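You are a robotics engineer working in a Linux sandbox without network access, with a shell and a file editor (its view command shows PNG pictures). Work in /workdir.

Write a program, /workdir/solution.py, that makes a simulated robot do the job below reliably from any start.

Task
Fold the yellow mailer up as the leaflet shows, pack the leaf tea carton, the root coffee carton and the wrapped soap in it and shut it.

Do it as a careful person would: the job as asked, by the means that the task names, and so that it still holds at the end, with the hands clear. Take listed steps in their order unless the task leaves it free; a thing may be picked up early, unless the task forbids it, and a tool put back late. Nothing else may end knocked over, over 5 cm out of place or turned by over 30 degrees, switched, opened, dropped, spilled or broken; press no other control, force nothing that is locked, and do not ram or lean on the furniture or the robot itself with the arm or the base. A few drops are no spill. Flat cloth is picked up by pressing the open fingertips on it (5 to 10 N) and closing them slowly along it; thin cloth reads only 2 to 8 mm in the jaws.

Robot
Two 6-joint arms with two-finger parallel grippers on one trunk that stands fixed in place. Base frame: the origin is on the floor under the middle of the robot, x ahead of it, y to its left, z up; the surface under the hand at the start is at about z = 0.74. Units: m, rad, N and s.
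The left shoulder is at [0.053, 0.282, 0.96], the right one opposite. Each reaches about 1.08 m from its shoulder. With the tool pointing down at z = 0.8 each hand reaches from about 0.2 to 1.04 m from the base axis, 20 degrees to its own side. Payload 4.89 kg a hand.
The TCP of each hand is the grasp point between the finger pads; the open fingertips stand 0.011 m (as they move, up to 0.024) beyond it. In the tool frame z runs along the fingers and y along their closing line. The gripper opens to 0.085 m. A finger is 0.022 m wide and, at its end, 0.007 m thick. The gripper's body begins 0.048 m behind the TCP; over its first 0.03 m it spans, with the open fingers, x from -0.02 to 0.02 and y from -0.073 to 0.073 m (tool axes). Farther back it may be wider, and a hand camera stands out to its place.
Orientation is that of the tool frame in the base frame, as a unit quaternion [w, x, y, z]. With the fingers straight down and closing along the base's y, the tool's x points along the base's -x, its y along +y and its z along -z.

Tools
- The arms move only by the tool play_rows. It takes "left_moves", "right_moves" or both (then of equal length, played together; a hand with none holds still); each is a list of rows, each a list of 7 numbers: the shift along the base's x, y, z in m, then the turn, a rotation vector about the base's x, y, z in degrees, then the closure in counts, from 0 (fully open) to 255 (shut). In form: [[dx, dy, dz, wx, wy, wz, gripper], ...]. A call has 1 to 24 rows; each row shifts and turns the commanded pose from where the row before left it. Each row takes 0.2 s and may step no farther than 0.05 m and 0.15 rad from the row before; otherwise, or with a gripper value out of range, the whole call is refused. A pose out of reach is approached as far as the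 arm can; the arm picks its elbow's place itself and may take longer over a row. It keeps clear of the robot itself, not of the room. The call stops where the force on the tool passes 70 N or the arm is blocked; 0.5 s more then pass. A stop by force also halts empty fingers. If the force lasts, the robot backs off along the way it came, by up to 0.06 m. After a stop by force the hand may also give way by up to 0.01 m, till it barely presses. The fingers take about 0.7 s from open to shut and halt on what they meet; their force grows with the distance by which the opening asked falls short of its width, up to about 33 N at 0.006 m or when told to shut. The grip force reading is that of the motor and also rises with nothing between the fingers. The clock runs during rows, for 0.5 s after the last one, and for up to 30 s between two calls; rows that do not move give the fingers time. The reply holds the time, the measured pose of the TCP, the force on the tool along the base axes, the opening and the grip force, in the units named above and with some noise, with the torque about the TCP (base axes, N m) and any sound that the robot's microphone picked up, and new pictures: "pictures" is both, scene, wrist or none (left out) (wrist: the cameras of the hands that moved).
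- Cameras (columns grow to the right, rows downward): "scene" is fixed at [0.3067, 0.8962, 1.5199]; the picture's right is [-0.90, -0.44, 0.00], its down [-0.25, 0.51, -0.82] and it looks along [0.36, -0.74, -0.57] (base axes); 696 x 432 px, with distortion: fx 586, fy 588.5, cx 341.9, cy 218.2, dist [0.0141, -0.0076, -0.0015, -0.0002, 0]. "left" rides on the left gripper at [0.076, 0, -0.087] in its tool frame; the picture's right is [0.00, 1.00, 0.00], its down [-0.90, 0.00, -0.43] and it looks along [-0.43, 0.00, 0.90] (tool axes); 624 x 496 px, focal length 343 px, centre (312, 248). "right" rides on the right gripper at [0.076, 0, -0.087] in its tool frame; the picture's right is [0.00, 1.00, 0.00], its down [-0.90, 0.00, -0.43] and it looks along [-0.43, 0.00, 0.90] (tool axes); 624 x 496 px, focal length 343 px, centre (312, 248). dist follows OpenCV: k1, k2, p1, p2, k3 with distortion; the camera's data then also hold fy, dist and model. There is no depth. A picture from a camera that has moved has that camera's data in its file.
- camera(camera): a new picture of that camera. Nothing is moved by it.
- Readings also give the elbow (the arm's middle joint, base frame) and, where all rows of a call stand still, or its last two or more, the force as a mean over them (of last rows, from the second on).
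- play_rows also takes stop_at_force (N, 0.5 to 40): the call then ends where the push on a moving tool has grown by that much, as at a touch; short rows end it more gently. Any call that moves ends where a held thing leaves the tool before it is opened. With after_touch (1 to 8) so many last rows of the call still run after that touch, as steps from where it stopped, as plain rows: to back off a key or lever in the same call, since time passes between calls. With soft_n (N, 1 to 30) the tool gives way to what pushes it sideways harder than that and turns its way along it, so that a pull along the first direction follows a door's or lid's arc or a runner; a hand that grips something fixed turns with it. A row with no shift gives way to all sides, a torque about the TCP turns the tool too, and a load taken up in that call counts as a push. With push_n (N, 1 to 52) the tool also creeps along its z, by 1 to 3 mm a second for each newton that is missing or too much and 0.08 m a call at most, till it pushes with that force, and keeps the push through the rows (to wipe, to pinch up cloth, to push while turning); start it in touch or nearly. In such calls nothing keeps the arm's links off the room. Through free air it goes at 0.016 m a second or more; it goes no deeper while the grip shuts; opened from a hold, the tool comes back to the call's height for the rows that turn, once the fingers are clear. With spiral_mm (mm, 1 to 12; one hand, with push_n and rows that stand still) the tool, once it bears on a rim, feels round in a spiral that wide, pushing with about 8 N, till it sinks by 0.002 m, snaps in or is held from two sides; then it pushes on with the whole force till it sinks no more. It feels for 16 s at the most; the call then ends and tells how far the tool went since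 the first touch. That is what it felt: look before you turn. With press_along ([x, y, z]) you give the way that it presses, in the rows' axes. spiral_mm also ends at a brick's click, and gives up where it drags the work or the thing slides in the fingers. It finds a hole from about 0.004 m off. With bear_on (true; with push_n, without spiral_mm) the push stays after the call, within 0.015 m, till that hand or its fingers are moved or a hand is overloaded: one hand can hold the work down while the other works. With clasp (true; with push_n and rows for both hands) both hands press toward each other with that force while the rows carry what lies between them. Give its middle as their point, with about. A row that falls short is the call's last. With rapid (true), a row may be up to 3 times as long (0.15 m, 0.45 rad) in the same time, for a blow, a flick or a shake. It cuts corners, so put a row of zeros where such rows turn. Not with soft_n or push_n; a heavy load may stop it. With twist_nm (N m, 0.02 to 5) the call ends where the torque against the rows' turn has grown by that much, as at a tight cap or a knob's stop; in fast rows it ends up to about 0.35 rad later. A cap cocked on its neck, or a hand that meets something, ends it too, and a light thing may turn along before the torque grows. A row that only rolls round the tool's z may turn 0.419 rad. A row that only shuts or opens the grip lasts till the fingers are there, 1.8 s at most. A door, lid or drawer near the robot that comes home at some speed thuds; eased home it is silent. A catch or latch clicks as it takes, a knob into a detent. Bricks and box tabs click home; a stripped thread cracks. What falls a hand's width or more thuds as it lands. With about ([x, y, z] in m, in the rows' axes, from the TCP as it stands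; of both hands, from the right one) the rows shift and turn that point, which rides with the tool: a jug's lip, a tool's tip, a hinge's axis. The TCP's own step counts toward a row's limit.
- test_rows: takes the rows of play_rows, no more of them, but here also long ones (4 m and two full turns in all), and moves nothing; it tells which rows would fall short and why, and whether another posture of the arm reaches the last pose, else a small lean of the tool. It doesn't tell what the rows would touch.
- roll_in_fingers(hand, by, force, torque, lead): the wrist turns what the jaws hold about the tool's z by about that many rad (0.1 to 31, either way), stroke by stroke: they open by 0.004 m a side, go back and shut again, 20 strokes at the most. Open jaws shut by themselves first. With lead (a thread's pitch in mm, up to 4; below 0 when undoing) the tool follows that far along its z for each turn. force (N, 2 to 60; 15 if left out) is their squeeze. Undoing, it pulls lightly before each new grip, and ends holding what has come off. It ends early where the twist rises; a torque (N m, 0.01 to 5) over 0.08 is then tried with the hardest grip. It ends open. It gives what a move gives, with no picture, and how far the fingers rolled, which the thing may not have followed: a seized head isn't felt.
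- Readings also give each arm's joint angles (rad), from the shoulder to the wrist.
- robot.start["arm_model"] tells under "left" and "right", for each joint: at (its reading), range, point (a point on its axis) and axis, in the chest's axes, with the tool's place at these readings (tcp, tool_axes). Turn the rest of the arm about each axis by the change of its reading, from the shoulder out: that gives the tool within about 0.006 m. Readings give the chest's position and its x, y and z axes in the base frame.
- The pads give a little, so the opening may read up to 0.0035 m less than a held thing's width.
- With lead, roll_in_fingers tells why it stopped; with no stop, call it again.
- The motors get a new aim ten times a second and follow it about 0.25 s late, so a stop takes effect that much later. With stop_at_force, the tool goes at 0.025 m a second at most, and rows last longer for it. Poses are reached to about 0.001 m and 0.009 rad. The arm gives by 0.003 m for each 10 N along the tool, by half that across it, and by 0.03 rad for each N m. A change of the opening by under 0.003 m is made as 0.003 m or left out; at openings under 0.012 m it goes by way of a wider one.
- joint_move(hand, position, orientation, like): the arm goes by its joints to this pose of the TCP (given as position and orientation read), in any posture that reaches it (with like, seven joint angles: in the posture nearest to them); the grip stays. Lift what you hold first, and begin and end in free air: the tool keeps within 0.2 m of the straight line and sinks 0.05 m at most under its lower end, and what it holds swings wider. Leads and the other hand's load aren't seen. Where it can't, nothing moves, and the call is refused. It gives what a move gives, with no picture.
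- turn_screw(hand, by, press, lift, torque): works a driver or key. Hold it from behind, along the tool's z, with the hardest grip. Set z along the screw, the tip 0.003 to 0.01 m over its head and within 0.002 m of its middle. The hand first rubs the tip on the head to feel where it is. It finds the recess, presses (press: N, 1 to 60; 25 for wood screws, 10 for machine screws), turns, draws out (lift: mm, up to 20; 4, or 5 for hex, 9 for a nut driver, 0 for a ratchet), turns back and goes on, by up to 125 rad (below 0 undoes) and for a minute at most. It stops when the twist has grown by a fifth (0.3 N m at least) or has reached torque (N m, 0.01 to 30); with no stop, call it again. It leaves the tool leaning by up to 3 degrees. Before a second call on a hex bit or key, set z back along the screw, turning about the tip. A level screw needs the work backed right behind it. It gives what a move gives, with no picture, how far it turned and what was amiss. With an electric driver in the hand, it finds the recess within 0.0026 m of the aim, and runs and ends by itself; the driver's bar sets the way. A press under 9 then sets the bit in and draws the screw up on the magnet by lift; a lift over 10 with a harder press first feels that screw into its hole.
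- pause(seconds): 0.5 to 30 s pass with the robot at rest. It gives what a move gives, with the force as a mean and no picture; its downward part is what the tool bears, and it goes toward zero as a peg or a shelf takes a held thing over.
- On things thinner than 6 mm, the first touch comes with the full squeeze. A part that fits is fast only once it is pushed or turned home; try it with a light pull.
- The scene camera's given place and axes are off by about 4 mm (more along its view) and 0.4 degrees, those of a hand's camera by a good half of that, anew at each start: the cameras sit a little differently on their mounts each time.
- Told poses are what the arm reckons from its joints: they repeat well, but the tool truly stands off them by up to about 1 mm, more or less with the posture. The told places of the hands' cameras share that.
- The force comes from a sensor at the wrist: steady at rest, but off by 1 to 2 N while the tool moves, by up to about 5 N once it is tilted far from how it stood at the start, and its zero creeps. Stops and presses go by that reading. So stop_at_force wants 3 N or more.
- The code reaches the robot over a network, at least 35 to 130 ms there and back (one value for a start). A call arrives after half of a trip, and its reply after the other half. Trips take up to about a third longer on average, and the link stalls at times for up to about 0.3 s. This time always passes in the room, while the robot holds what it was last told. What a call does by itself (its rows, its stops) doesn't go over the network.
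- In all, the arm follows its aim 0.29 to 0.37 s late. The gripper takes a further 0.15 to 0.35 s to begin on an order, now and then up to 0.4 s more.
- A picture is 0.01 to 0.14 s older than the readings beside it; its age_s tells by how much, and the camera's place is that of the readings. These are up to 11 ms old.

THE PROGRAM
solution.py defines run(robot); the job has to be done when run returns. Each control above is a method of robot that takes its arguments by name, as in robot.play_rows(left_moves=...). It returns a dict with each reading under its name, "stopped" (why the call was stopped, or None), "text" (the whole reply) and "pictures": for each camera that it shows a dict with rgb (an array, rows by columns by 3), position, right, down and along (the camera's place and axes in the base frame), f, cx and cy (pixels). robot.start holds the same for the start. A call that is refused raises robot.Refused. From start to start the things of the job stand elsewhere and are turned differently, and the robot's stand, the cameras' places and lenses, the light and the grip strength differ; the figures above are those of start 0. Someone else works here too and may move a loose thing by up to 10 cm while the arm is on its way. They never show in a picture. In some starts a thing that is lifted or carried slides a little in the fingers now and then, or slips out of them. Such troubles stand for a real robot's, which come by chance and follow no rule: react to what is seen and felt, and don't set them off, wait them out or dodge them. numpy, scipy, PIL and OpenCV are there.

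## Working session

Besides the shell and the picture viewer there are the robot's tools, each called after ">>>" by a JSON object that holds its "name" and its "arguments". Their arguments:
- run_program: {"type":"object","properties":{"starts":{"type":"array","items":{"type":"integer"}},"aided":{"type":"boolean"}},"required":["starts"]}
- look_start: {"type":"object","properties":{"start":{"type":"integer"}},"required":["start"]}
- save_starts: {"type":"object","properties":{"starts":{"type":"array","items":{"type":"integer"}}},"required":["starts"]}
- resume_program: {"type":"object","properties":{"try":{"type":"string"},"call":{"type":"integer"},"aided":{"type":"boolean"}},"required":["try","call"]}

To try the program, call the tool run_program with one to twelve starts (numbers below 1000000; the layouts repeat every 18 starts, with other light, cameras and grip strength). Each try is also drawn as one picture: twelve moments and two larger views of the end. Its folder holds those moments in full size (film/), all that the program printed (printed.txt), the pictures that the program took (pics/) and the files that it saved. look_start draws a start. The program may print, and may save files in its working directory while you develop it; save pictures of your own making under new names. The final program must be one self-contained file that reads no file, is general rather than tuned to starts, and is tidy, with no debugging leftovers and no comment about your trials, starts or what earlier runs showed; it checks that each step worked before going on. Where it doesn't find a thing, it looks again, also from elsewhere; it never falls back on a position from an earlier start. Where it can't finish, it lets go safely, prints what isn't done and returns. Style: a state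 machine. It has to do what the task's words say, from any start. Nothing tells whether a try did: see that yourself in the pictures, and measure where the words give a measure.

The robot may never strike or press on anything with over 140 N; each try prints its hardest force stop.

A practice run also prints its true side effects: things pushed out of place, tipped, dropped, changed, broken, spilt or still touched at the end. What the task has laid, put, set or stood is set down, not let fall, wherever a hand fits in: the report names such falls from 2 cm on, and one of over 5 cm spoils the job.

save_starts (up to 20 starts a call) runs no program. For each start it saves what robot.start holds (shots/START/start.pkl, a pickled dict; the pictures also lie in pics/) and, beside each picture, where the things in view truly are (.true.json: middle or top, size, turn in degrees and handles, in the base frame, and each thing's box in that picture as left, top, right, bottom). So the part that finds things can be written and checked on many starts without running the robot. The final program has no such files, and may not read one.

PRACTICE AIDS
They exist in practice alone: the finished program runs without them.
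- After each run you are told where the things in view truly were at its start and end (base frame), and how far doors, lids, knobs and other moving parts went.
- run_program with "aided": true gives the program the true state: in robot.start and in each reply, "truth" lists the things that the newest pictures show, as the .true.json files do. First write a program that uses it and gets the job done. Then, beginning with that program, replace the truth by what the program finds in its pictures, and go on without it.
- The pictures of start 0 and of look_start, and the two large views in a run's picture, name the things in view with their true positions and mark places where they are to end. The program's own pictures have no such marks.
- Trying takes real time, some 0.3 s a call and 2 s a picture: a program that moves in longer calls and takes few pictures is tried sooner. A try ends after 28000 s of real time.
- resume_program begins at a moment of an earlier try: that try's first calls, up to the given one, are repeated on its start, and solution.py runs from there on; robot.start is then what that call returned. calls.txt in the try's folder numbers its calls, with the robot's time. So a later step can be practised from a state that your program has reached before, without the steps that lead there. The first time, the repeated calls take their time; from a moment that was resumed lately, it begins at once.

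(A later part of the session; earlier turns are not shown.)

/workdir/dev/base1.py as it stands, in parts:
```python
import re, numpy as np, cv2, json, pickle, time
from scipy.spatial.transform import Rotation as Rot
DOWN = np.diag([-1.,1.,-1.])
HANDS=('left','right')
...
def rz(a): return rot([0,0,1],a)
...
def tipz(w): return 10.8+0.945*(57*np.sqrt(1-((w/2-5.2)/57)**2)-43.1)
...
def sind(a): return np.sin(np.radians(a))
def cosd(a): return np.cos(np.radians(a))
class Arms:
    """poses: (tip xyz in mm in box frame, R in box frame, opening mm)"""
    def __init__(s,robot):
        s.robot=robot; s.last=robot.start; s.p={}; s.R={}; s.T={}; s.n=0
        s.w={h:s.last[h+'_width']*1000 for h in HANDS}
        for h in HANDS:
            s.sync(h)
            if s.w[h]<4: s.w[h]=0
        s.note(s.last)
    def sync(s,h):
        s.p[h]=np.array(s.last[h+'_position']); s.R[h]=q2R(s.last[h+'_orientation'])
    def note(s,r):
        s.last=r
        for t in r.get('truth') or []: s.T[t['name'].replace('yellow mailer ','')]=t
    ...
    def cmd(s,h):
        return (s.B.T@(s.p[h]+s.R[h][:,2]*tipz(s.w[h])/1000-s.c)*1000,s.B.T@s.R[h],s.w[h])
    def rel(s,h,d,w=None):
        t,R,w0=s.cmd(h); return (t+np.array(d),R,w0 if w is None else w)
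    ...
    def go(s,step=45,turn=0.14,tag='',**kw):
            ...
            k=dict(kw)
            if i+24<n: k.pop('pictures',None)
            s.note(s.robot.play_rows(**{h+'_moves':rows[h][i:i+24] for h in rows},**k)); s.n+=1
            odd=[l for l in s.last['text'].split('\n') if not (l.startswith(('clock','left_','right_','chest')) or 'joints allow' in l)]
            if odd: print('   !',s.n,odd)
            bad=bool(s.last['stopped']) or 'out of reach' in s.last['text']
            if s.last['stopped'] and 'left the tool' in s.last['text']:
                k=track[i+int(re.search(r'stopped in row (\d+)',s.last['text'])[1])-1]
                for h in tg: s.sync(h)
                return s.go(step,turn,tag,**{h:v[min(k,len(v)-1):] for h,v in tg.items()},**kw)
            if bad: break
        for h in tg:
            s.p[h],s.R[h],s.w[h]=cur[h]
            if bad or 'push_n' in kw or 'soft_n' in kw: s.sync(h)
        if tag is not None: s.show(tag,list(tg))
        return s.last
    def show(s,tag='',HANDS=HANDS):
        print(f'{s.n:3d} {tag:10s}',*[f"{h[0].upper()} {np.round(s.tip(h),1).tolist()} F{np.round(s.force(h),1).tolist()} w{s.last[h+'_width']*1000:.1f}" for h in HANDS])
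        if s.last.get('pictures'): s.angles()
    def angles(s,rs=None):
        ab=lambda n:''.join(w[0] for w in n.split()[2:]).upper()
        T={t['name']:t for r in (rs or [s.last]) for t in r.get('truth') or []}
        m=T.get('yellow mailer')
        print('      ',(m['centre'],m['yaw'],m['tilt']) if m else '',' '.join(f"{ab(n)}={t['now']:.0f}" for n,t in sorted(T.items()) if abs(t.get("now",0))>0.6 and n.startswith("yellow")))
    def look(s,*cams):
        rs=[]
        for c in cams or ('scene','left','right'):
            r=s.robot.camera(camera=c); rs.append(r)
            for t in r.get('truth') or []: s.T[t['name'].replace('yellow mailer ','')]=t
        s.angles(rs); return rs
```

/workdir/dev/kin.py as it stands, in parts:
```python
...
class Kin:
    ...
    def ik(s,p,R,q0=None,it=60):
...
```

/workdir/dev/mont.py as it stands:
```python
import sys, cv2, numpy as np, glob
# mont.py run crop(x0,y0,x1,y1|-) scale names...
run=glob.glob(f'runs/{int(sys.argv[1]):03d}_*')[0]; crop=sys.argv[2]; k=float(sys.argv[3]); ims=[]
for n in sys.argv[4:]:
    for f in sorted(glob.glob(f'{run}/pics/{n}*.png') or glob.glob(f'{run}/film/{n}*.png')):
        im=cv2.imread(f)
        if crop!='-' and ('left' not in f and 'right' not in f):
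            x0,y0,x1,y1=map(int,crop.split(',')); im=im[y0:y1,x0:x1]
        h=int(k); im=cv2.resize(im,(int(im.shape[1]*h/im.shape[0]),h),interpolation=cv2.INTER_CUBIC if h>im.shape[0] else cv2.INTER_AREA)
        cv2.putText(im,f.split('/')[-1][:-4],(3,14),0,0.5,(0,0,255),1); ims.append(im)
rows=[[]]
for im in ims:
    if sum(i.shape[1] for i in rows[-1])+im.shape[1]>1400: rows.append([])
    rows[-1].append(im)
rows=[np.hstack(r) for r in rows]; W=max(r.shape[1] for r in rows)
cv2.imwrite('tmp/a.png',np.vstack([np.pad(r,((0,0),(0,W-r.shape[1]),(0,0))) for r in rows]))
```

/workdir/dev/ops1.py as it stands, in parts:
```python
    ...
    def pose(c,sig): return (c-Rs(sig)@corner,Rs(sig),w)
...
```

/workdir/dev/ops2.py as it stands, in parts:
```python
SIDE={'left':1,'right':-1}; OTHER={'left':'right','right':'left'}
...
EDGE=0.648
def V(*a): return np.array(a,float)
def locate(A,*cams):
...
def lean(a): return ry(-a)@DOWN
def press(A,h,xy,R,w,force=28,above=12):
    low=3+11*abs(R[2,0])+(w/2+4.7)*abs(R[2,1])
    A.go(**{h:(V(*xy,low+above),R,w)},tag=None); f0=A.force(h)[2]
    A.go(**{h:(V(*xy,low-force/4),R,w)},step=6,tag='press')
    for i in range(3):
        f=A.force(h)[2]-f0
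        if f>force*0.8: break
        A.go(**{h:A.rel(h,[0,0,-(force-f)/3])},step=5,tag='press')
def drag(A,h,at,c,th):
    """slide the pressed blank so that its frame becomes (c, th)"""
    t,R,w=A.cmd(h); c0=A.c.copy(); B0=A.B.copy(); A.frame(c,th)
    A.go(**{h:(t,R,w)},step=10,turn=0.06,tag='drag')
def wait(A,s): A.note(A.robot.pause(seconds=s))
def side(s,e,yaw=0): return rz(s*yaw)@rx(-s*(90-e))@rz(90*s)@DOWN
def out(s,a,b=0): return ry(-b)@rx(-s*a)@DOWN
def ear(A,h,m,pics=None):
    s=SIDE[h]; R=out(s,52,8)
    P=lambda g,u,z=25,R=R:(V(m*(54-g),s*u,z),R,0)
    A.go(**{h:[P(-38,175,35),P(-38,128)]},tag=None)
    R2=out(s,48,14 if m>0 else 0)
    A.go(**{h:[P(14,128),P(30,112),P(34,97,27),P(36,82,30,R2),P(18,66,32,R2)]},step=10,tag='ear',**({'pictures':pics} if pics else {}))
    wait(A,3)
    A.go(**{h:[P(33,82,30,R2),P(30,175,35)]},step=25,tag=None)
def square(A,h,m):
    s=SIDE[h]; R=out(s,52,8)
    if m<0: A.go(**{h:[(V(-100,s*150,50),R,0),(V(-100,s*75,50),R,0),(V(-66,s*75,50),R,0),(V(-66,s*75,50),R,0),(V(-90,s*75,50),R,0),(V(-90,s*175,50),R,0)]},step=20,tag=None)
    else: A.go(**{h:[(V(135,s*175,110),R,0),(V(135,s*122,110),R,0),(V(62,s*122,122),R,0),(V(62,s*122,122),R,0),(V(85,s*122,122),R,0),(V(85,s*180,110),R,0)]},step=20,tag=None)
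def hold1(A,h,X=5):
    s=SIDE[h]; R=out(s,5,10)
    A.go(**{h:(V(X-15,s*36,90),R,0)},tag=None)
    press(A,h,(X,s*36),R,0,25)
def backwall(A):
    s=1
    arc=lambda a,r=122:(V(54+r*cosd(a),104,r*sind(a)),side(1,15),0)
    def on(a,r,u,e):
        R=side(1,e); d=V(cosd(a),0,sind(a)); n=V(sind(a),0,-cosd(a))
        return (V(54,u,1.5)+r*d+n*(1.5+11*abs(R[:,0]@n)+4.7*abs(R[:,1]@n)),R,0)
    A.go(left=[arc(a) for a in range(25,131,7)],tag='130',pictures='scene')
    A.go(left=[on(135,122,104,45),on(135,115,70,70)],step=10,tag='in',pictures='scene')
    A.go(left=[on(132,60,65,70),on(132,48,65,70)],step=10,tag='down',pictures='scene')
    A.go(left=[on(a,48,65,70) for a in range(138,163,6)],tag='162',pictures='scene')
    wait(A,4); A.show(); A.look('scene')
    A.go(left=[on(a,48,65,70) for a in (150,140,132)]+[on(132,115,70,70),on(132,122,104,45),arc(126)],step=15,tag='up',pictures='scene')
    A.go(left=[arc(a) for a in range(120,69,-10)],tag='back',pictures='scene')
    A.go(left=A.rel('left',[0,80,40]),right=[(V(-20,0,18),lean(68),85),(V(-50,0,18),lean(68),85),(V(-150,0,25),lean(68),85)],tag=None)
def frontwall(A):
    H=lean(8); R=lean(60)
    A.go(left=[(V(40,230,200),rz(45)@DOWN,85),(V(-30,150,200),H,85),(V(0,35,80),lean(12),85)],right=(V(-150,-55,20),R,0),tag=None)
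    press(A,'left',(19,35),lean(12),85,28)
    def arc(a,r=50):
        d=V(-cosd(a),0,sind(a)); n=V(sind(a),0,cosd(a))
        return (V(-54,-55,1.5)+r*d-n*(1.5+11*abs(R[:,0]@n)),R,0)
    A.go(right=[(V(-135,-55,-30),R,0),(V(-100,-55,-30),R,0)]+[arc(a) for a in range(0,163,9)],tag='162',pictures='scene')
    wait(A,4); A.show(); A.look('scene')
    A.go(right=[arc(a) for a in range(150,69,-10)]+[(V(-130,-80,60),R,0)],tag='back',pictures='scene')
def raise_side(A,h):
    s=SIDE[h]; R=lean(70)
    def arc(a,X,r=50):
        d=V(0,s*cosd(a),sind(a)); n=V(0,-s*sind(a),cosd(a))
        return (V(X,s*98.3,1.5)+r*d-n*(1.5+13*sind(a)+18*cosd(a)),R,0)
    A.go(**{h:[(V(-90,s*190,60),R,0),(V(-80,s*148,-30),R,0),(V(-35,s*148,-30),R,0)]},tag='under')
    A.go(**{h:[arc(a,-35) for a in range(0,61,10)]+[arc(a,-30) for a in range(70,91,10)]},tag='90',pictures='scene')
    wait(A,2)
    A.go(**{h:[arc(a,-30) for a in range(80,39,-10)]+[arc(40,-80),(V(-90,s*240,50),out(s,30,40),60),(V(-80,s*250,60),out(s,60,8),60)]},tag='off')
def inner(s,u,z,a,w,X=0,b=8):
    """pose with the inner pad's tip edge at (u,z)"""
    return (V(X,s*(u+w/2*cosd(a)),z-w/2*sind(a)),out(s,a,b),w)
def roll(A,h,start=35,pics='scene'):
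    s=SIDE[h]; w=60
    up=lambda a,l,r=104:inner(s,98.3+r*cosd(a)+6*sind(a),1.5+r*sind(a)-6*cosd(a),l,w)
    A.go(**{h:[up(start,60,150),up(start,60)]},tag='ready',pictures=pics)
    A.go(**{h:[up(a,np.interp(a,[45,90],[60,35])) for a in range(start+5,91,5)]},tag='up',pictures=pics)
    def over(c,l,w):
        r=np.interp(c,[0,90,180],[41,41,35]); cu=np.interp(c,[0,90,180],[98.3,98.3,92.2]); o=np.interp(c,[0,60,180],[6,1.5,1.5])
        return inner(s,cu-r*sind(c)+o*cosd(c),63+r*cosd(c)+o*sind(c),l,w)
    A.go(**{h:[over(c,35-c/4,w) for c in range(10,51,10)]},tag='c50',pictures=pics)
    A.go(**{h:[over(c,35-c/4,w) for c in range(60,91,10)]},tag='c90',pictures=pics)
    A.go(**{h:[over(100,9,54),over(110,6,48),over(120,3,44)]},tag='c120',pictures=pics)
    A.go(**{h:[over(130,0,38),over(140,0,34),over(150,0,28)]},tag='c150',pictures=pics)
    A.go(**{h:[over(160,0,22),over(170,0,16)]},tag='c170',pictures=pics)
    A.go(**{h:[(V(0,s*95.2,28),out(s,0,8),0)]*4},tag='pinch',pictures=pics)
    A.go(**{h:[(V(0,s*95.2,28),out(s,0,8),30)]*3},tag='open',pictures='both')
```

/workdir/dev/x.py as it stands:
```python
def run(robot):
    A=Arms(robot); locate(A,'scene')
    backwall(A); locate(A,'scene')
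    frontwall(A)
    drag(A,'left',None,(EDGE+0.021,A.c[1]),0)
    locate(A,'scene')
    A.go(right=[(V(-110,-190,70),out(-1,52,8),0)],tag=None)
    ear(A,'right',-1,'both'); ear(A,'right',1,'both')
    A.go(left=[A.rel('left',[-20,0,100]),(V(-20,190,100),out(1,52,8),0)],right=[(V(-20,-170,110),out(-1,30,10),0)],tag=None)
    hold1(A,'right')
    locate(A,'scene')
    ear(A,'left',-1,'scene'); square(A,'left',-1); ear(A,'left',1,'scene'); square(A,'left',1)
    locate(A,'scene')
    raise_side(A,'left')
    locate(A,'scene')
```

```bash
cd /workdir && python3 - <<'E'
s=open('dev/base1.py').read()
s=s.replace("        s.note(s.last)\n    def sync","""        s.log={}
        for f in sorted(glob.glob('/workdir/runs/*/state.pkl')+glob.glob('/workdir/runs/*/*/state.pkl')):
            d=pickle.load(open(f,'rb'))
            if s.key() in d and s.last['clock']>0: s.p,s.R,s.w,s.c,s.B=d[s.key()]; s.restored=f
        print(getattr(s,'restored','not restored'))
        s.note(s.last)
    def key(s): return (round(s.last['clock'],1),)+tuple(np.round(s.last['left_position'],2))+tuple(np.round(s.last['right_position'],2))
    def save(s):
        s.log[s.key()]=copy.deepcopy((s.p,s.R,s.w,s.c,s.B)); pickle.dump(s.log,open('state.pkl','wb'))
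    def sync""")
s=s.replace("import re,","import re, glob, copy,")
s=s.replace("        if tag is not None: s.show(tag,list(tg))\n","        s.save()\n        if tag is not None or bad: s.show(tag or '',list(tg))\n        if bad and 'stop_at_force' not in kw: raise RuntimeError('stopped')\n")
s=s.replace("print(f'{s.n:3d} {tag:10s}'","print(f'{s.last[\"clock\"]:.1f} {tag}'")
s=s.replace("""        print('      ',(m['centre'],m['yaw'],m['tilt']) if m else '',' '.join(f"{ab(n)}={t['now']:.0f}" for n,t in sorted(T.items()) if abs(t.get("now",0))>0.6 and n.startswith("yellow")))""",
"""        old=s.__dict__.setdefault('old',{}); new={ab(n):t['now'] for n,t in sorted(T.items()) if 'now' in t and n.startswith('yellow') and abs(t['now']-old.get(ab(n),0))>1.5}
        old.update(new); pose=(m['centre'],m['yaw'],m['tilt']) if m else old.get('pose')
        if new or pose!=old.get('pose'): print('   ',pose if pose!=old.get('pose') else '',' '.join(f'{n}={v:.0f}' for n,v in new.items()))
        old['pose']=pose""")
open('dev/base1.py','w').write(s)
s=open('dev/ops2.py').read()
s=s.replace("right=[(V(-20,0,18),lean(68),85),(V(-50,0,18),lean(68),85),(V(-150,0,25),lean(68),85)]","right=[(V(-20,0,22),lean(68),85),(V(-35,0,35),lean(68),85),(V(-135,0,35),lean(60),85)]")
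s=s.replace("right=(V(-150,-55,20),R,0)","right=(V(-135,-55,20),R,0)")
open('dev/ops2.py','w').write(s)
E
cat >> dev/ops2.py <<'E'
def prop(A):
    A.go(left=(V(20,0,80),DOWN,85),tag=None)
    press(A,'left',(20,0),DOWN,85,15)
    drag(A,'left',None,(EDGE+0.062,A.c[1]),0)
    A.go(left=A.rel('left',[0,0,80]),tag=None)
    locate(A,'scene','left')
    H=lean(68); R=side(1,15)
    A.go(left=[(V(100,200,150),rz(90)@DOWN,0),(V(170,175,70),R,0)],right=[A.cmd('right'),(V(-110,0,60),H,85)],tag=None)
    A.go(right=(V(-100,0,20),H,85),left=(V(170,160,42),R,0),tag=None)
    A.go(right=(V(-100,0,13-13),H,85),step=4,tag='tip')
    A.go(left=(V(170,104,42),R,0),step=20,tag='rod')
    A.go(right=[(V(-100,0,25),H,85),(V(-100,0,40),H,85)],step=6,tag='untip')
    press(A,'right',(-20,0),H,85,28,above=25)
E
sed -i "s/    backwall(A); locate/    prop(A); locate(A,'scene'); backwall(A); locate/" dev/x.py
cat dev/base1.py dev/ops2.py dev/x.py > solution.py
```

```text
(no output)
```

>>> {"name": "run_program", "arguments": {"starts": [10], "aided": true}}

```text
start 10: the program crashed; ended at 151 s after 70 calls; force stops 0; side effects: gift box is still touched; picture: runs/024_start10/film.png
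truly, at the start (base frame, m): yellow mailer middle [0.772, 0.152, 0.741], turned -85.0 degrees; leaf tea carton middle [0.992, 0.375, 0.75], turned 24.0 degrees; yellow mailer inside top [0.776, 0.153, 0.743], turned -85.0 degrees; root coffee carton middle [0.789, -0.168, 0.75], turned -173.0 degrees; wrapped soap middle [0.947, -0.05, 0.749], turned -126.0 degrees; yellow mailer left front ear middle [0.679, 0.263, 0.741], turned to -0.0 degrees (shut 90.0, open 0.0); crank knob middle [0.772, -0.325, 0.754], turned -90.0 degrees; yellow mailer left wall top middle [0.758, 0.315, 0.741], turned to 0.0 degrees (shut 90.0, open 0.0); yellow mailer left outer wall middle [0.761, 0.281, 0.741], turned to -0.0 degrees (shut 90.0, open 0.0); yellow mailer left inner wall middle [0.755, 0.348, 0.741], turned to 0.0 degrees (shut 90.0, open 0.0); yellow mailer front wall middle [0.688, 0.145, 0.741], turned to 0.0 degrees (shut 90.0, open 0.0); mill drawer middle [0.753, -0.405, 0.758], turned -90.0 degrees; yellow mailer right inner wall middle [0.789, -0.043, 0.741], turned to 0.0 degrees (shut 90.0, open 0.0); yellow mailer left back ear middle [0.844, 0.278, 0.741], turned to 0.0 degrees (shut 90.0, open 0.0); knurled nut middle [0.862, -0.325, 0.748], turned -90.0 degrees; yellow mailer right front ear middle [0.699, 0.027, 0.741], turned to -0.0 degrees (shut 90.0, open 0.0)
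truly, at the end (base frame, m): yellow mailer middle [0.674, 0.15, 0.741], turned -90.0 degrees; leaf tea carton middle [0.992, 0.375, 0.75], turned 24.0 degrees; yellow mailer inside top [0.678, 0.15, 0.743], turned -90.0 degrees; root coffee carton middle [0.789, -0.168, 0.75], turned -173.0 degrees; wrapped soap middle [0.947, -0.05, 0.749], turned -126.0 degrees; yellow mailer back wall middle [0.728, 0.15, 0.772], turned to 88.9 degrees (shut 90.0, open 0.0); yellow mailer right back ear middle [0.705, 0.054, 0.771], turned to 88.0 degrees (shut 90.0, open 0.0); yellow mailer right front ear middle [0.642, 0.054, 0.772], turned to 89.3 degrees (shut 90.0, open 0.0); yellow mailer front wall middle [0.618, 0.149, 0.772], turned to 86.3 degrees (shut 90.0, open 0.0); yellow mailer right outer wall middle [0.675, 0.02, 0.742], turned to 0.0 degrees (shut 90.0, open 0.0); yellow mailer lid middle [0.729, 0.15, 0.855], turned to 0.9 degrees (shut 90.0, open 0.0); yellow mailer right lid wing middle [0.73, 0.04, 0.855], turned to 0.0 degrees (shut 90.0, open 0.0); yellow mailer left front ear middle [0.641, 0.245, 0.772], turned to 89.1 degrees (shut 90.0, open 0.0); yellow mailer right wall top middle [0.675, -0.013, 0.742], turned to 0.1 degrees (shut 90.0, open 0.0); yellow mailer left inner wall middle [0.672, 0.346, 0.742], turned to -0.0 degrees (shut 90.0, open 0.0); yellow mailer left wall top middle [0.673, 0.312, 0.742], turned to -0.0 degrees (shut 90.0, open 0.0)
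truly, parts that move: yellow mailer left front ear turns from 90 (shut) to 0 (open) degrees: -0 at the start, -39.4 to 155.7 on the way, 89.1 at the end; yellow mailer left wall top turns from 90 (shut) to 0 (open) degrees: 0 at the start, 0 to 0 on the way, -0 at the end; yellow mailer left outer wall turns from 90 (shut) to 0 (open) degrees: -0 at the start, -0 to 0.5 on the way, 0 at the end; yellow mailer left inner wall turns from 90 (shut) to 0 (open) degrees: 0 at the start, 0 to 0 on the way, -0 at the end; yellow mailer front wall turns from 90 (shut) to 0 (open) degrees: 0 at the start, -2.9 to 149.9 on the way, 86.3 at the end; yellow mailer right inner wall turns from 90 (shut) to 0 (open) degrees: 0 at the start, 0 to 0 on the way, -0 at the end; yellow mailer left back ear turns from 90 (shut) to 0 (open) degrees: 0 at the start, -53.1 to 0 on the way, -25.3 at the end; yellow mailer right front ear turns from 90 (shut) to 0 (open) degrees: -0 at the start, -39.4 to 156.3 on the way, 89.3 at the end
, 98.6] F[-1.1, 2.5, 0.6] w0.0
     BW=131 LBE=-23 L=2
52.5 back L [95.5, 104.8, 114.9] F[-1.8, 3.2, -0.4] w0.0
     BW=89 RBE=-23
    ([0.71, 0.151, 0.741], -89.0, 0) 
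63.3 press L [18.5, 35.8, 4.8] F[-2.7, 0.1, 12.1] w85.5
64.5 press L [18.5, 35.6, 4.5] F[-5.4, 0.9, 23.0] w85.5
69.7 162 R [-13.7, -54.0, 35.0] F[-13.4, -5.5, 18.5] w0.0
    ([0.711, 0.151, 0.741], -88.0, 0) FW=145 LFE=-20 RFE=-20
74.3  L [19.6, 35.8, 4.1] F[-1.6, 0.8, 21.3] w85.5 R [-11.7, -54.0, 32.4] F[-8.1, -3.1, 13.4] w0.0
     FW=150 LFE=-39 RFE=-39
77.4 back R [-130.1, -79.1, 60.3] F[-1.8, -2.9, 1.9] w0.0
     FW=86 LFE=-17 RFE=-17
79.2 drag L [22.7, 35.2, 4.0] F[6.8, 0.7, 15.8] w87.6
    ([0.674, 0.15, 0.741], -89.0, 0) BW=84 L=0
87.6 ear R [-35.7, -65.8, 32.7] F[-0.9, -0.7, 1.0] w0.0
    ([0.675, 0.15, 0.741], -88.0, 0) FW=73 RFE=156
98.8 ear R [36.1, -66.0, 32.7] F[-2.6, -0.8, 0.8] w0.0
    ([0.674, 0.15, 0.741], -89.0, 0) BW=75 RBE=154 RFE=89
   ! 39 ['stopped in row 3 (left hand): the held thing left the tool; the commanded pose is now the measured one']
112.7 press R [5.5, -35.7, 4.5] F[-3.3, -1.8, 11.9] w0.0
113.7 press R [5.5, -35.7, 4.4] F[-5.2, -3.7, 19.6] w0.0
114.7 press R [5.5, -35.7, 4.3] F[-6.1, -4.4, 23.9] w0.0
    ([0.672, 0.15, 0.741], -89.0, 0) RBE=88
121.5 ear L [-35.2, 66.7, 31.8] F[0.4, 2.6, -1.1] w0.0
     LFE=156
137.8 ear L [36.3, 67.3, 31.8] F[-1.2, 6.5, -2.9] w0.0
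    ([0.673, 0.149, 0.741], -89.0, 0) BW=86 FW=86 LBE=-25 LFE=89
    ([0.674, 0.149, 0.741], -90.0, 0) BW=89
   ! 54 ['left hand out of reach, approached as far as the arm can: row 11 (row 11: joint 4 at its end (1 is at the shoulder); short by 0.034 m and 0.0 rad)']
151.2 under L [-88.1, 189.7, 60.8] F[-0.2, -0.7, -2.2] w0.0
Traceback (most recent call last):
  File "solution.py", line 231, in run
    raise_side(A,'left')
    ~~~~~~~~~~^^^^^^^^^^
  File "solution.py", line 183, in raise_side
    A.go(**{h:[(V(-90,s*190,60),R,0),(V(-80,s*148,-30),R,0),(V(-35,s*148,-30),R,0)]},tag='under')
    ~~~~^^^^^^^^^^^^^^^^^^^^^^^^^^^^^^^^^^^^^^^^^^^^^^^^^^^^^^^^^^^^^^^^^^^^^^^^^^^^^^^^^^^^^^^^^
  File "solution.py", line 87, in go
    if bad and 'stop_at_force' not in kw: raise RuntimeError('stopped')
                                          ^^^^^^^^^^^^^^^^^^^^^^^^^^^^^
RuntimeError: stopped
```

```bash
cd /workdir && ls runs/024_start10 && cat > dev/reach.py <<'E'
import sys; sys.path.insert(0,'dev')
from kin import *
exec(open('dev/base1.py').read()); exec(open('dev/ops2.py').read())
st=pickle.load(open('shots/10/start.pkl','rb')); K={h:Kin(st,h) for h in HANDS}
def ok(h,t,R,w=0): return K[h].ik(np.array(t)-R[:,2]*tipz(w)/1000,R)[1]<1e-3
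if __name__=='__main__':
    print(K['left'].rng.round(2).tolist(),K['left'].at)
    for a,b in ((0,70),(0,45),(0,30),(30,45),(45,30),(0,0)):
        print(a,b,[(y,round(min([x for x in np.arange(0.35,0.75,0.01) if ok('left',(x,y,0.71),out(1,a,b))]),2)) for y in (0.1,0.2,0.3,0.42)])
E
python3 dev/reach.py; python3 - <<'E'
import pickle
for s in range(18):
    st=pickle.load(open(f'/workdir/shots/{s}/start.pkl','rb')); print(s,st['chest position'],st['chest axes'][0],end='; ')
E
```

```text
calls.txt
film
film.png
pics
printed.txt
solution.py
state.pkl
[[-2.97, 2.97], [-1.66, 1.95], [0.03, 2.86], [-1.15, 4.76], [-2.97, 2.97], [-3.05, 3.05]] [-0.02967  0.20124  1.52996  1.73154  1.57045 -0.02932]
0 70 [(0.1, np.float64(0.35)), (0.2, np.float64(0.54)), (0.3, np.float64(0.61)), (0.42, np.float64(0.63))]
0 45 [(0.1, np.float64(0.35)), (0.2, np.float64(0.35)), (0.3, np.float64(0.45)), (0.42, np.float64(0.47))]
0 30 [(0.1, np.float64(0.35)), (0.2, np.float64(0.35)), (0.3, np.float64(0.39)), (0.42, np.float64(0.43))]
30 45 [(0.1, np.float64(0.38)), (0.2, np.float64(0.43)), (0.3, np.float64(0.43)), (0.42, np.float64(0.43))]
45 30 [(0.1, np.float64(0.35)), (0.2, np.float64(0.38)), (0.3, np.float64(0.39)), (0.42, np.float64(0.35))]
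0 0 [(0.1, np.float64(0.35)), (0.2, np.float64(0.35)), (0.3, np.float64(0.35)), (0.42, np.float64(0.35))]
0 [0.0001, 0.0, 0.9598] [1.0, -0.0004, 0.0]; 1 [-0.0, -0.0001, 0.96] [1.0, 0.0, 0.0]; 2 [-0.0002, 0.0, 0.9599] [1.0, -0.0004, 0.0]; 3 [-0.0, 0.0, 0.9598] [1.0, -0.0004, 0.0]; 4 [0.0, 0.0001, 0.96] [1.0, -0.0004, 0.0]; 5 [-0.0, -0.0, 0.9601] [1.0, 0.0, 0.0]; 6 [0.0001, 0.0001, 0.9601] [1.0, -0.0004, 0.0]; 7 [0.0001, -0.0001, 0.96] [1.0, 0.0, 0.0]; 8 [0.0, -0.0001, 0.9601] [1.0, -0.0004, 0.0]; 9 [-0.0001, 0.0001, 0.9597] [1.0, -0.0004, 0.0]; 10 [0.0, 0.0001, 0.9601] [1.0, -0.0004, 0.0]; 11 [0.0, 0.0001, 0.96] [1.0, -0.0004, 0.0]; 12 [-0.0, 0.0001, 0.96] [1.0, -0.0004, 0.0]; 13 [-0.0, -0.0, 0.96] [1.0, -0.0004, 0.0]; 14 [-0.0002, -0.0002, 0.9598] [1.0, -0.0004, 0.0]; 15 [-0.0, 0.0, 0.9599] [1.0, -0.0004, 0.0]; 16 [-0.0, 0.0002, 0.9602] [1.0, -0.0004, 0.0]; 17 [0.0, -0.0, 0.96] [1.0, -0.0004, 0.0]; 
```

```bash
cd /workdir && tail -14 runs/024_start10/calls.txt | tr '\n' ';' && python3 - <<'E'
s=open('/workdir/dev/ops2.py').read()
s=s.replace("[P(-38,175,35),P(-38,128)]","[P(-50,175,35),P(-50,125)]").replace("[P(14,128),P(30,112)","[P(-10,128),P(14,128),P(30,112)")
i=s.index('def raise_side('); j=s.index('def inner(')
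s=s[:i]+s[j:]
i=s.index('def roll('); j=s.index('    def over(')
s=s[:i]+'''def roll(A,h,pics='scene'):
    s=SIDE[h]; w=60
    def up(a,l,b,X,w,off,r=104): return inner(s,98.3+r*cosd(a)+off*sind(a),1.5+r*sind(a)-off*cosd(a),l,w,X,b)
    A.go(**{h:[(V(-90,s*200,70),lean(45),0),up(0,0,45,-80,0,42),up(0,0,45,-38,0,42)]},tag='under')
    A.go(**{h:[up(a,a*.9,45,-38,0,28-a*.3) for a in range(0,61,6)]},tag='a60',pictures=pics)
    A.go(**{h:[up(65,50,30,-25,0,7),up(70,45,8,0,0,6),up(70,45,8,0,w,6)]},step=10,tag='a70',pictures=pics)
    A.go(**{h:[up(80,40,8,0,w,6),up(90,35,8,0,w,6)]},step=10,tag='up',pictures=pics)
'''+s[j:]
open('/workdir/dev/ops2.py','w').write(s)
E
cat > dev/x.py <<'E'
def run(robot):
    A=Arms(robot); locate(A,'scene')
    ear(A,'left',1,'scene'); square(A,'left',1)
    locate(A,'scene')
    roll(A,'left')
    locate(A,'scene')
E
cat dev/base1.py dev/ops2.py dev/x.py > solution.py
```

```text
57 114.7 s play_rows;58 114.8 s camera;59 117.5 s play_rows;60 121.5 s play_rows;61 125.1 s pause;62 126.9 s play_rows;63 131.5 s play_rows;64 133.7 s play_rows;65 137.8 s play_rows;66 141.4 s pause;67 143.2 s play_rows;68 148.1 s play_rows;69 148.2 s camera;70 151.2 s play_rows;
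```

>>> {"name": "resume_program", "arguments": {"try": "runs/024_start10", "call": 63, "aided": true}}

```text
start 10: the program ran to its end; ended at 171 s after 19 calls; force stops 0; side effects: gift box is still touched; gift box left inner is still touched; picture: runs/025_start10/film.png
truly, at the start (base frame, m): yellow mailer middle [0.772, 0.152, 0.741], turned -85.0 degrees; leaf tea carton middle [0.992, 0.375, 0.75], turned 24.0 degrees; yellow mailer inside top [0.776, 0.153, 0.743], turned -85.0 degrees; root coffee carton middle [0.789, -0.168, 0.75], turned -173.0 degrees; wrapped soap middle [0.947, -0.05, 0.749], turned -126.0 degrees; yellow mailer left front ear middle [0.679, 0.263, 0.741], turned to -0.0 degrees (shut 90.0, open 0.0); crank knob middle [0.772, -0.325, 0.754], turned -90.0 degrees; yellow mailer left wall top middle [0.758, 0.315, 0.741], turned to 0.0 degrees (shut 90.0, open 0.0); yellow mailer left outer wall middle [0.761, 0.281, 0.741], turned to -0.0 degrees (shut 90.0, open 0.0); yellow mailer left inner wall middle [0.755, 0.348, 0.741], turned to 0.0 degrees (shut 90.0, open 0.0); yellow mailer front wall middle [0.688, 0.145, 0.741], turned to 0.0 degrees (shut 90.0, open 0.0); mill drawer middle [0.753, -0.405, 0.758], turned -90.0 degrees; yellow mailer right inner wall middle [0.789, -0.043, 0.741], turned to 0.0 degrees (shut 90.0, open 0.0); yellow mailer left back ear middle [0.844, 0.278, 0.741], turned to 0.0 degrees (shut 90.0, open 0.0); knurled nut middle [0.862, -0.325, 0.748], turned -90.0 degrees; yellow mailer right front ear middle [0.699, 0.027, 0.741], turned to -0.0 degrees (shut 90.0, open 0.0)
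truly, at the end (base frame, m): yellow mailer middle [0.673, 0.15, 0.741], turned -89.0 degrees; leaf tea carton middle [0.992, 0.375, 0.75], turned 24.0 degrees; yellow mailer inside top [0.677, 0.15, 0.743], turned -89.0 degrees; root coffee carton middle [0.789, -0.168, 0.75], turned -173.0 degrees; wrapped soap middle [0.947, -0.05, 0.749], turned -126.0 degrees; yellow mailer left wall top middle [0.671, 0.246, 0.802], turned to 91.1 degrees (shut 90.0, open 0.0); yellow mailer left outer wall middle [0.671, 0.249, 0.772], turned to 88.9 degrees (shut 90.0, open 0.0); yellow mailer left inner wall middle [0.671, 0.233, 0.774], turned to 71.0 degrees (shut 90.0, open 0.0); yellow mailer left front ear middle [0.638, 0.245, 0.772], turned to 89.4 degrees (shut 90.0, open 0.0); yellow mailer back wall middle [0.727, 0.151, 0.772], turned to 89.0 degrees (shut 90.0, open 0.0); yellow mailer right back ear middle [0.705, 0.055, 0.771], turned to 88.0 degrees (shut 90.0, open 0.0); yellow mailer right front ear middle [0.643, 0.054, 0.772], turned to 89.3 degrees (shut 90.0, open 0.0); yellow mailer front wall middle [0.617, 0.149, 0.772], turned to 86.3 degrees (shut 90.0, open 0.0); yellow mailer left lid wing middle [0.725, 0.261, 0.855], turned to 1.5 degrees (shut 90.0, open 0.0); yellow mailer right outer wall middle [0.675, 0.021, 0.742], turned to 0.0 degrees (shut 90.0, open 0.0); yellow mailer lid middle [0.728, 0.151, 0.855], turned to 0.3 degrees (shut 90.0, open 0.0)
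truly, parts that move: yellow mailer left front ear turns from 90 (shut) to 0 (open) degrees: -0 at the start, -39.4 to 155.7 on the way, 89.4 at the end; yellow mailer left wall top turns from 90 (shut) to 0 (open) degrees: 0 at the start, 0 to 98.6 on the way, 91.1 at the end; yellow mailer left outer wall turns from 90 (shut) to 0 (open) degrees: -0 at the start, -0 to 90.4 on the way, 88.9 at the end; yellow mailer left inner wall turns from 90 (shut) to 0 (open) degrees: 0 at the start, 0 to 71.1 on the way, 71 at the end; yellow mailer front wall turns from 90 (shut) to 0 (open) degrees: 0 at the start, -2.9 to 149.9 on the way, 86.3 at the end; yellow mailer right inner wall turns from 90 (shut) to 0 (open) degrees: 0 at the start, 0 to 0 on the way, -0 at the end; yellow mailer left back ear turns from 90 (shut) to 0 (open) degrees: 0 at the start, -47.6 to 154.2 on the way, 89.4 at the end; yellow mailer right front ear turns from 90 (shut) to 0 (open) degrees: -0 at the start, -39.4 to 156.3 on the way, 89.3 at the end
/workdir/runs/024_start10/state.pkl
    ([0.672, 0.15, 0.741], -89.0, 0) BW=75 FW=86 LFE=89 RBE=88 RFE=89
138.2 ear L [36.5, 66.5, 31.8] F[-1.2, 3.3, -1.2] w0.0
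     LBE=154
    ([0.673, 0.15, 0.741], -89.0, 0) BW=89 LBE=88
151.8 under L [-38.3, 202.6, -40.9] F[-0.3, -0.9, -1.8] w0.0
154.8 a60 L [-37.6, 159.6, 85.8] F[-0.1, 2.6, -2.7] w0.0
     LIW=6 LOW=54 LWT=6
157.2 a70 L [0.5, 160.9, 76.0] F[-0.2, 2.5, -0.5] w59.7
     LOW=67
158.8 up L [0.8, 128.9, 88.4] F[-0.1, 2.4, -1.6] w59.1
     LOW=86
160.6 c50 L [0.1, 96.7, 80.1] F[-0.1, 3.0, 0.7] w59.7
     LBE=90 LIW=13 LOW=90 LWT=38
162.2 c90 L [0.2, 87.0, 58.5] F[-0.3, 1.6, 0.8] w59.7
     LWT=80
163.6 c120 L [0.7, 83.1, 45.2] F[0.1, 0.6, 2.6] w44.4
     LIW=21 LOW=88 LWT=99
165.0 c150 L [0.5, 87.9, 32.9] F[-0.0, -1.6, 2.4] w28.5
     LIW=51
166.9 c170 L [0.7, 90.4, 29.9] F[-1.4, -6.8, 3.6] w20.4
     LIW=66 LWT=96
168.6 pinch L [0.7, 91.0, 30.1] F[2.0, -8.9, 5.1] w19.5
     LIW=71 LWT=92
171.2 open L [0.1, 94.9, 27.8] F[0.2, -1.7, 0.5] w30.3
```

```bash
cd /workdir && python3 dev/mont.py 25 - 700 '*_left'; cat > dev/x.py <<'E'
def run(robot):
    A=Arms(robot); locate(A,'scene'); h='left'; s=1
    P=lambda u,z,w:(V(0,s*u,z),out(s,0,8),w)
    A.go(left=[P(86,28,34),P(84,18,38),P(84,9,38)],step=4,tag='low',pictures='both')
    for u,w in ((88,26),(91,19),(94,12),(95,0)):
        A.go(left=[P(u,9,w)]*3,tag=f'w{w}',pictures='both'); print(A.last['left_gripper_force'])
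    wait(A,2); A.show(); print(A.last['text'])
    A.go(left=[P(88,9,50)]*3,tag='open',pictures='both')
E
cat dev/base1.py dev/ops2.py dev/x.py > solution.py; tail -2 runs/025_start10/calls.txt
```

```text
81 171.2 s play_rows
82 171.3 s camera
```

View /workdir/tmp/a.png

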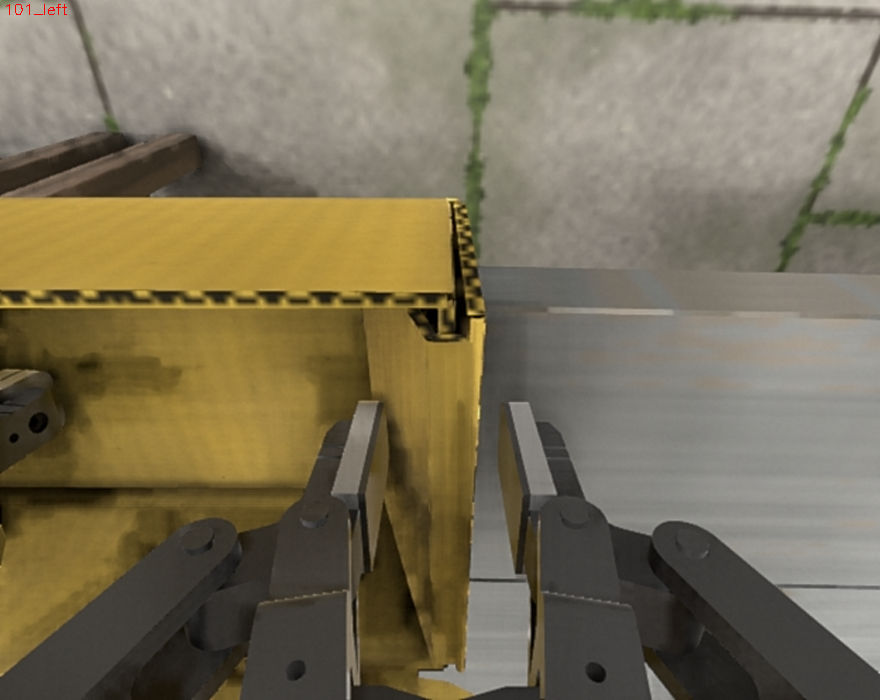

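>>> {"name": "resume_program", "arguments": {"try": "runs/025_start10", "call": 81, "aided": true}}

```text
start 10: the program ran to its end; ended at 187 s after 9 calls; force stops 0; side effects: gift box is still touched; picture: runs/026_start10/film.png
truly, at the start (base frame, m): yellow mailer middle [0.772, 0.152, 0.741], turned -85.0 degrees; leaf tea carton middle [0.992, 0.375, 0.75], turned 24.0 degrees; yellow mailer inside top [0.776, 0.153, 0.743], turned -85.0 degrees; root coffee carton middle [0.789, -0.168, 0.75], turned -173.0 degrees; wrapped soap middle [0.947, -0.05, 0.749], turned -126.0 degrees; yellow mailer left front ear middle [0.679, 0.263, 0.741], turned to -0.0 degrees (shut 90.0, open 0.0); crank knob middle [0.772, -0.325, 0.754], turned -90.0 degrees; yellow mailer left wall top middle [0.758, 0.315, 0.741], turned to 0.0 degrees (shut 90.0, open 0.0); yellow mailer left outer wall middle [0.761, 0.281, 0.741], turned to -0.0 degrees (shut 90.0, open 0.0); yellow mailer left inner wall middle [0.755, 0.348, 0.741], turned to 0.0 degrees (shut 90.0, open 0.0); yellow mailer front wall middle [0.688, 0.145, 0.741], turned to 0.0 degrees (shut 90.0, open 0.0); mill drawer middle [0.753, -0.405, 0.758], turned -90.0 degrees; yellow mailer right inner wall middle [0.789, -0.043, 0.741], turned to 0.0 degrees (shut 90.0, open 0.0); yellow mailer left back ear middle [0.844, 0.278, 0.741], turned to 0.0 degrees (shut 90.0, open 0.0); knurled nut middle [0.862, -0.325, 0.748], turned -90.0 degrees; yellow mailer right front ear middle [0.699, 0.027, 0.741], turned to -0.0 degrees (shut 90.0, open 0.0)
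truly, at the end (base frame, m): yellow mailer middle [0.673, 0.147, 0.741], turned -89.0 degrees; leaf tea carton middle [0.992, 0.375, 0.75], turned 24.0 degrees; yellow mailer inside top [0.677, 0.148, 0.743], turned -89.0 degrees; root coffee carton middle [0.789, -0.168, 0.75], turned -173.0 degrees; wrapped soap middle [0.947, -0.05, 0.749], turned -126.0 degrees; yellow mailer left inner wall middle [0.671, 0.239, 0.774], turned to 104.2 degrees (shut 90.0, open 0.0); yellow mailer left outer wall middle [0.67, 0.246, 0.772], turned to 89.7 degrees (shut 90.0, open 0.0); yellow mailer left front ear middle [0.638, 0.242, 0.772], turned to 89.5 degrees (shut 90.0, open 0.0); yellow mailer left wall top middle [0.671, 0.243, 0.803], turned to 74.9 degrees (shut 90.0, open 0.0); yellow mailer back wall middle [0.727, 0.149, 0.772], turned to 88.9 degrees (shut 90.0, open 0.0); yellow mailer right back ear middle [0.706, 0.052, 0.771], turned to 88.0 degrees (shut 90.0, open 0.0); yellow mailer front wall middle [0.617, 0.146, 0.772], turned to 86.3 degrees (shut 90.0, open 0.0); yellow mailer right front ear middle [0.643, 0.052, 0.772], turned to 89.3 degrees (shut 90.0, open 0.0); yellow mailer right outer wall middle [0.675, 0.019, 0.742], turned to 0.0 degrees (shut 90.0, open 0.0); yellow mailer left lid wing middle [0.725, 0.258, 0.855], turned to 1.5 degrees (shut 90.0, open 0.0); yellow mailer lid middle [0.728, 0.149, 0.855], turned to 0.3 degrees (shut 90.0, open 0.0)
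truly, parts that move: yellow mailer left front ear turns from 90 (shut) to 0 (open) degrees: -0 at the start, -0 to 90.1 on the way, 89.5 at the end; yellow mailer left wall top turns from 90 (shut) to 0 (open) degrees: 0 at the start, 0 to 98.6 on the way, 74.9 at the end; yellow mailer left outer wall turns from 90 (shut) to 0 (open) degrees: -0 at the start, -0 to 90.4 on the way, 89.7 at the end; yellow mailer left inner wall turns from 90 (shut) to 0 (open) degrees: 0 at the start, 0 to 110 on the way, 104.2 at the end; yellow mailer front wall turns from 90 (shut) to 0 (open) degrees: 0 at the start, 0 to 86.3 on the way, 86.3 at the end; yellow mailer right inner wall turns from 90 (shut) to 0 (open) degrees: 0 at the start, 0 to 0 on the way, 0 at the end; yellow mailer left back ear turns from 90 (shut) to 0 (open) degrees: 0 at the start, -23.1 to 154.2 on the way, 89.5 at the end; yellow mailer right front ear turns from 90 (shut) to 0 (open) degrees: -0 at the start, -0 to 89.3 on the way, 89.3 at the end
/workdir/runs/025_start10/state.pkl
    ([0.673, 0.15, 0.741], -89.0, 0) BW=89 FW=86 LBE=89 LFE=89 LIW=71 LOW=89 LWT=91 RBE=88 RFE=89
173.9 low L [-0.1, 84.0, 9.0] F[-0.2, -0.6, 0.9] w38.4
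     LIW=64
175.3 w26 L [0.3, 87.7, 8.7] F[0.1, -1.6, -0.8] w26.4
     LIW=73
0.2
176.8 w19 L [0.3, 89.8, 9.0] F[-0.5, -3.5, 0.9] w21.3
     LIW=87 LWT=81
6.8
   ! 4 ['stopped in row 3 (left hand): the held thing left the tool; the commanded pose is now the measured one']
181.2 w12 L [-0.2, 93.9, 9.0] F[-0.2, 0.9, -1.3] w12.0
    ([0.672, 0.15, 0.742], -89.0, 0) LIW=108 LWT=70
0.5
182.6 w0 L [-0.1, 94.3, 9.0] F[-0.1, -0.6, -0.8] w9.3
    ([0.672, 0.149, 0.742], -89.0, 0) LIW=110
31.5
185.3  L [-0.1, 94.4, 9.0] F[-0.4, -0.3, -0.4] w9.3 R [7.4, -35.2, 5.1] F[-0.5, -0.2, 2.8] w0.0
clock: 185.3
left_position: [0.6676, 0.2445, 0.7727]
left_orientation: [0.071, -0.01, 0.997, 0.001]
left_force: [-0.4, -0.3, -0.4]
left_mean force: [-0.22, -0.3, -0.45]
left_torque: [0.04, -0.01, 0.08]
left_width: 0.0093
left_gripper_force: 31.8
left_joint angles: [0.073, 0.614, 0.0, 1.866, 2.62, 1.585, 0.093]
left_elbow: [0.3041, 0.395, 1.3069]
right_position: [0.677, 0.1128, 0.7683]
right_orientation: [0.088, -0.013, 0.995, 0.048]
right_force: [-0.5, -0.2, 2.8]
right_mean force: [-0.85, -0.21, 2.58]
right_torque: [0.06, 0.0, -0.02]
right_width: 0.0
right_gripper_force: 25.5
right_joint angles: [0.55, 0.929, 0.0, 1.267, 2.396, 1.58, 0.522]
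right_elbow: [0.3459, -0.2359, 1.2151]
chest position: [0.0, 0.0001, 0.9601]
chest axes: [[1.0, 0.0, 0.0], [0.0, 1.0, 0.0], [0.0, 0.0, 1.0]]
187.3 open L [-0.5, 87.4, 9.3] F[-0.1, -0.2, -0.2] w49.5
    ([0.673, 0.147, 0.741], -89.0, 0) LIW=104 LWT=75
```

```bash
cd /workdir
python3 - <<'E'
s=open('/workdir/dev/base1.py').read()
s=s.replace("""                for h in tg: s.sync(h)
                return s.go(""","""                for h in HANDS:
                    if h not in tg: tg[h]=[s.cmd(h)]
                    else: s.w[h]=s.last[h+'_width']*1000
                    s.sync(h)
                return s.go(""")
open('/workdir/dev/base1.py','w').write(s)
s=open('/workdir/dev/ops2.py').read()
i=s.index('    def over('); j=s.index('def prop(')
s=s[:i]+'''    def over(c):
        r=np.interp(c,[0,90,150],[41,42,53]); cu=np.interp(c,[0,90,180],[98.3,98.3,92.2]); o=np.interp(c,[0,60,180],[6,1.5,1.5]); l=max(0,35-c*0.27)
        u=cu-r*sind(c)+o*cosd(c)
        return inner(s,u,63+r*cosd(c)+o*sind(c),l,w if c<105 else min(w,102-u))
    A.go(**{h:[over(c) for c in range(10,121,10)]},tag='c120',pictures=pics)
    A.go(**{h:[over(c) for c in range(125,161,5)]},tag='c160',pictures=pics)
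    A.go(**{h:[(V(0,s*88,9),out(s,0,8),26)]*2+[(V(0,s*95.2,9),out(s,0,8),0)]*3},step=2,tag='pinch',pictures=pics)
def home(A,h):
    s=SIDE[h]; R=out(s,0,8)
    A.go(**{h:[(V(0,s*95.2,9),R,25)]*3+[(V(-8,s*95.2,80),R,25)]+[(V(-8,s*95.2,78),R,0)]*3},tag='open',pictures='scene')
    A.go(**{h:(V(-8,s*94,58),R,0)},step=4,tag='top',pictures='scene')
    A.go(**{h:(V(-15,s*95,100),R,0)},tag='off',pictures='scene')
GOODS={'leaf tea carton':42,'root coffee carton':42,'wrapped soap':40}
def pack(A,h,name,Y,b=20):
    s=SIDE[h]; t=A.T[name]; wd=GOODS[name]
    c=A.B.T@(np.array(t['centre'])-A.c)*1000; yaw=(t['yaw']-np.degrees(np.arctan2(A.B[1,0],A.B[0,0]))+90)%180-90
    R=rz(yaw)@lean(b); g=V(c[0],c[1],10)+rz(yaw)@V(2,0,0)
    A.go(**{h:[(V(-30,s*230,130),lean(b),70),(g+V(0,s*20,110),R,70),(g+V(0,0,35),R,70)]},tag='over')
    A.go(**{h:(g,R,70)},step=12,tag=None)
    A.go(**{h:[(g,R,wd-2)]*2},tag='grip'); print(A.last[h+'_gripper_force'])
    A.go(**{h:[(g+V(0,s*20,90),R,wd-2),(V(-10,s*230,100),lean(b),wd-2),(V(0,Y,100),lean(b),wd-2),(V(9,Y,30),lean(b),wd-2)]},tag='carry',pictures='both')
    A.go(**{h:(V(9,Y,13),lean(b),wd-2)},step=6,tag='set')
    A.go(**{h:[(V(9,Y,13),lean(b),wd+5)]*3+[(V(-10,Y,100),lean(b),wd+5)]},tag='let',pictures='both')
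    t=A.T[name]; print(name,(A.B.T@(np.array(t['centre'])-A.c)*1000).round(),t['yaw'],t['tilt'])
'''+s[j:]
open('/workdir/dev/ops2.py','w').write(s)
E
cat > dev/x.py <<'E'
def run(robot):
    A=Arms(robot); A.sync('right'); locate(A,'scene')
    home(A,'left')
    A.go(right=[(V(-20,-40,110),lean(10),0),(V(-60,-200,110),lean(30),0)],tag=None)
    hold1(A,'left'); locate(A,'scene')
    roll(A,'right')
    A.go(left=[(V(-20,40,110),lean(10),0),(V(-30,230,130),lean(20),70)],tag=None)
    drag(A,'right',None,(EDGE+0.075,A.c[1]),0)
    home(A,'right'); locate(A,'scene')
    A.go(right=(V(-30,-230,130),lean(20),70),tag=None); A.look()
    pack(A,'left','leaf tea carton',32)
    A.go(left=(V(-30,230,130),lean(20),70),tag=None)
    pack(A,'right','root coffee carton',-32)
    R=lean(15)
    A.go(right=[(V(0,0,60),R,0)]*3+[(V(9,0,35),R,0)],tag=None)
    A.go(right=(V(9,0,16),R,0),step=6,tag='between')
    A.go(right=[(V(9,0,16),R,w) for w in (10,20,30,40,48,55,55)]+[(V(-10,0,100),R,50)],tag='spread',pictures='both')
    pack(A,'right','wrapped soap',0)
    A.go(right=(V(-30,-230,130),lean(20),70),tag=None); locate(A)
E
cat dev/base1.py dev/ops2.py dev/x.py > solution.py; tail -1 runs/026_start10/calls.txt
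```

```text
90 187.3 s play_rows
```

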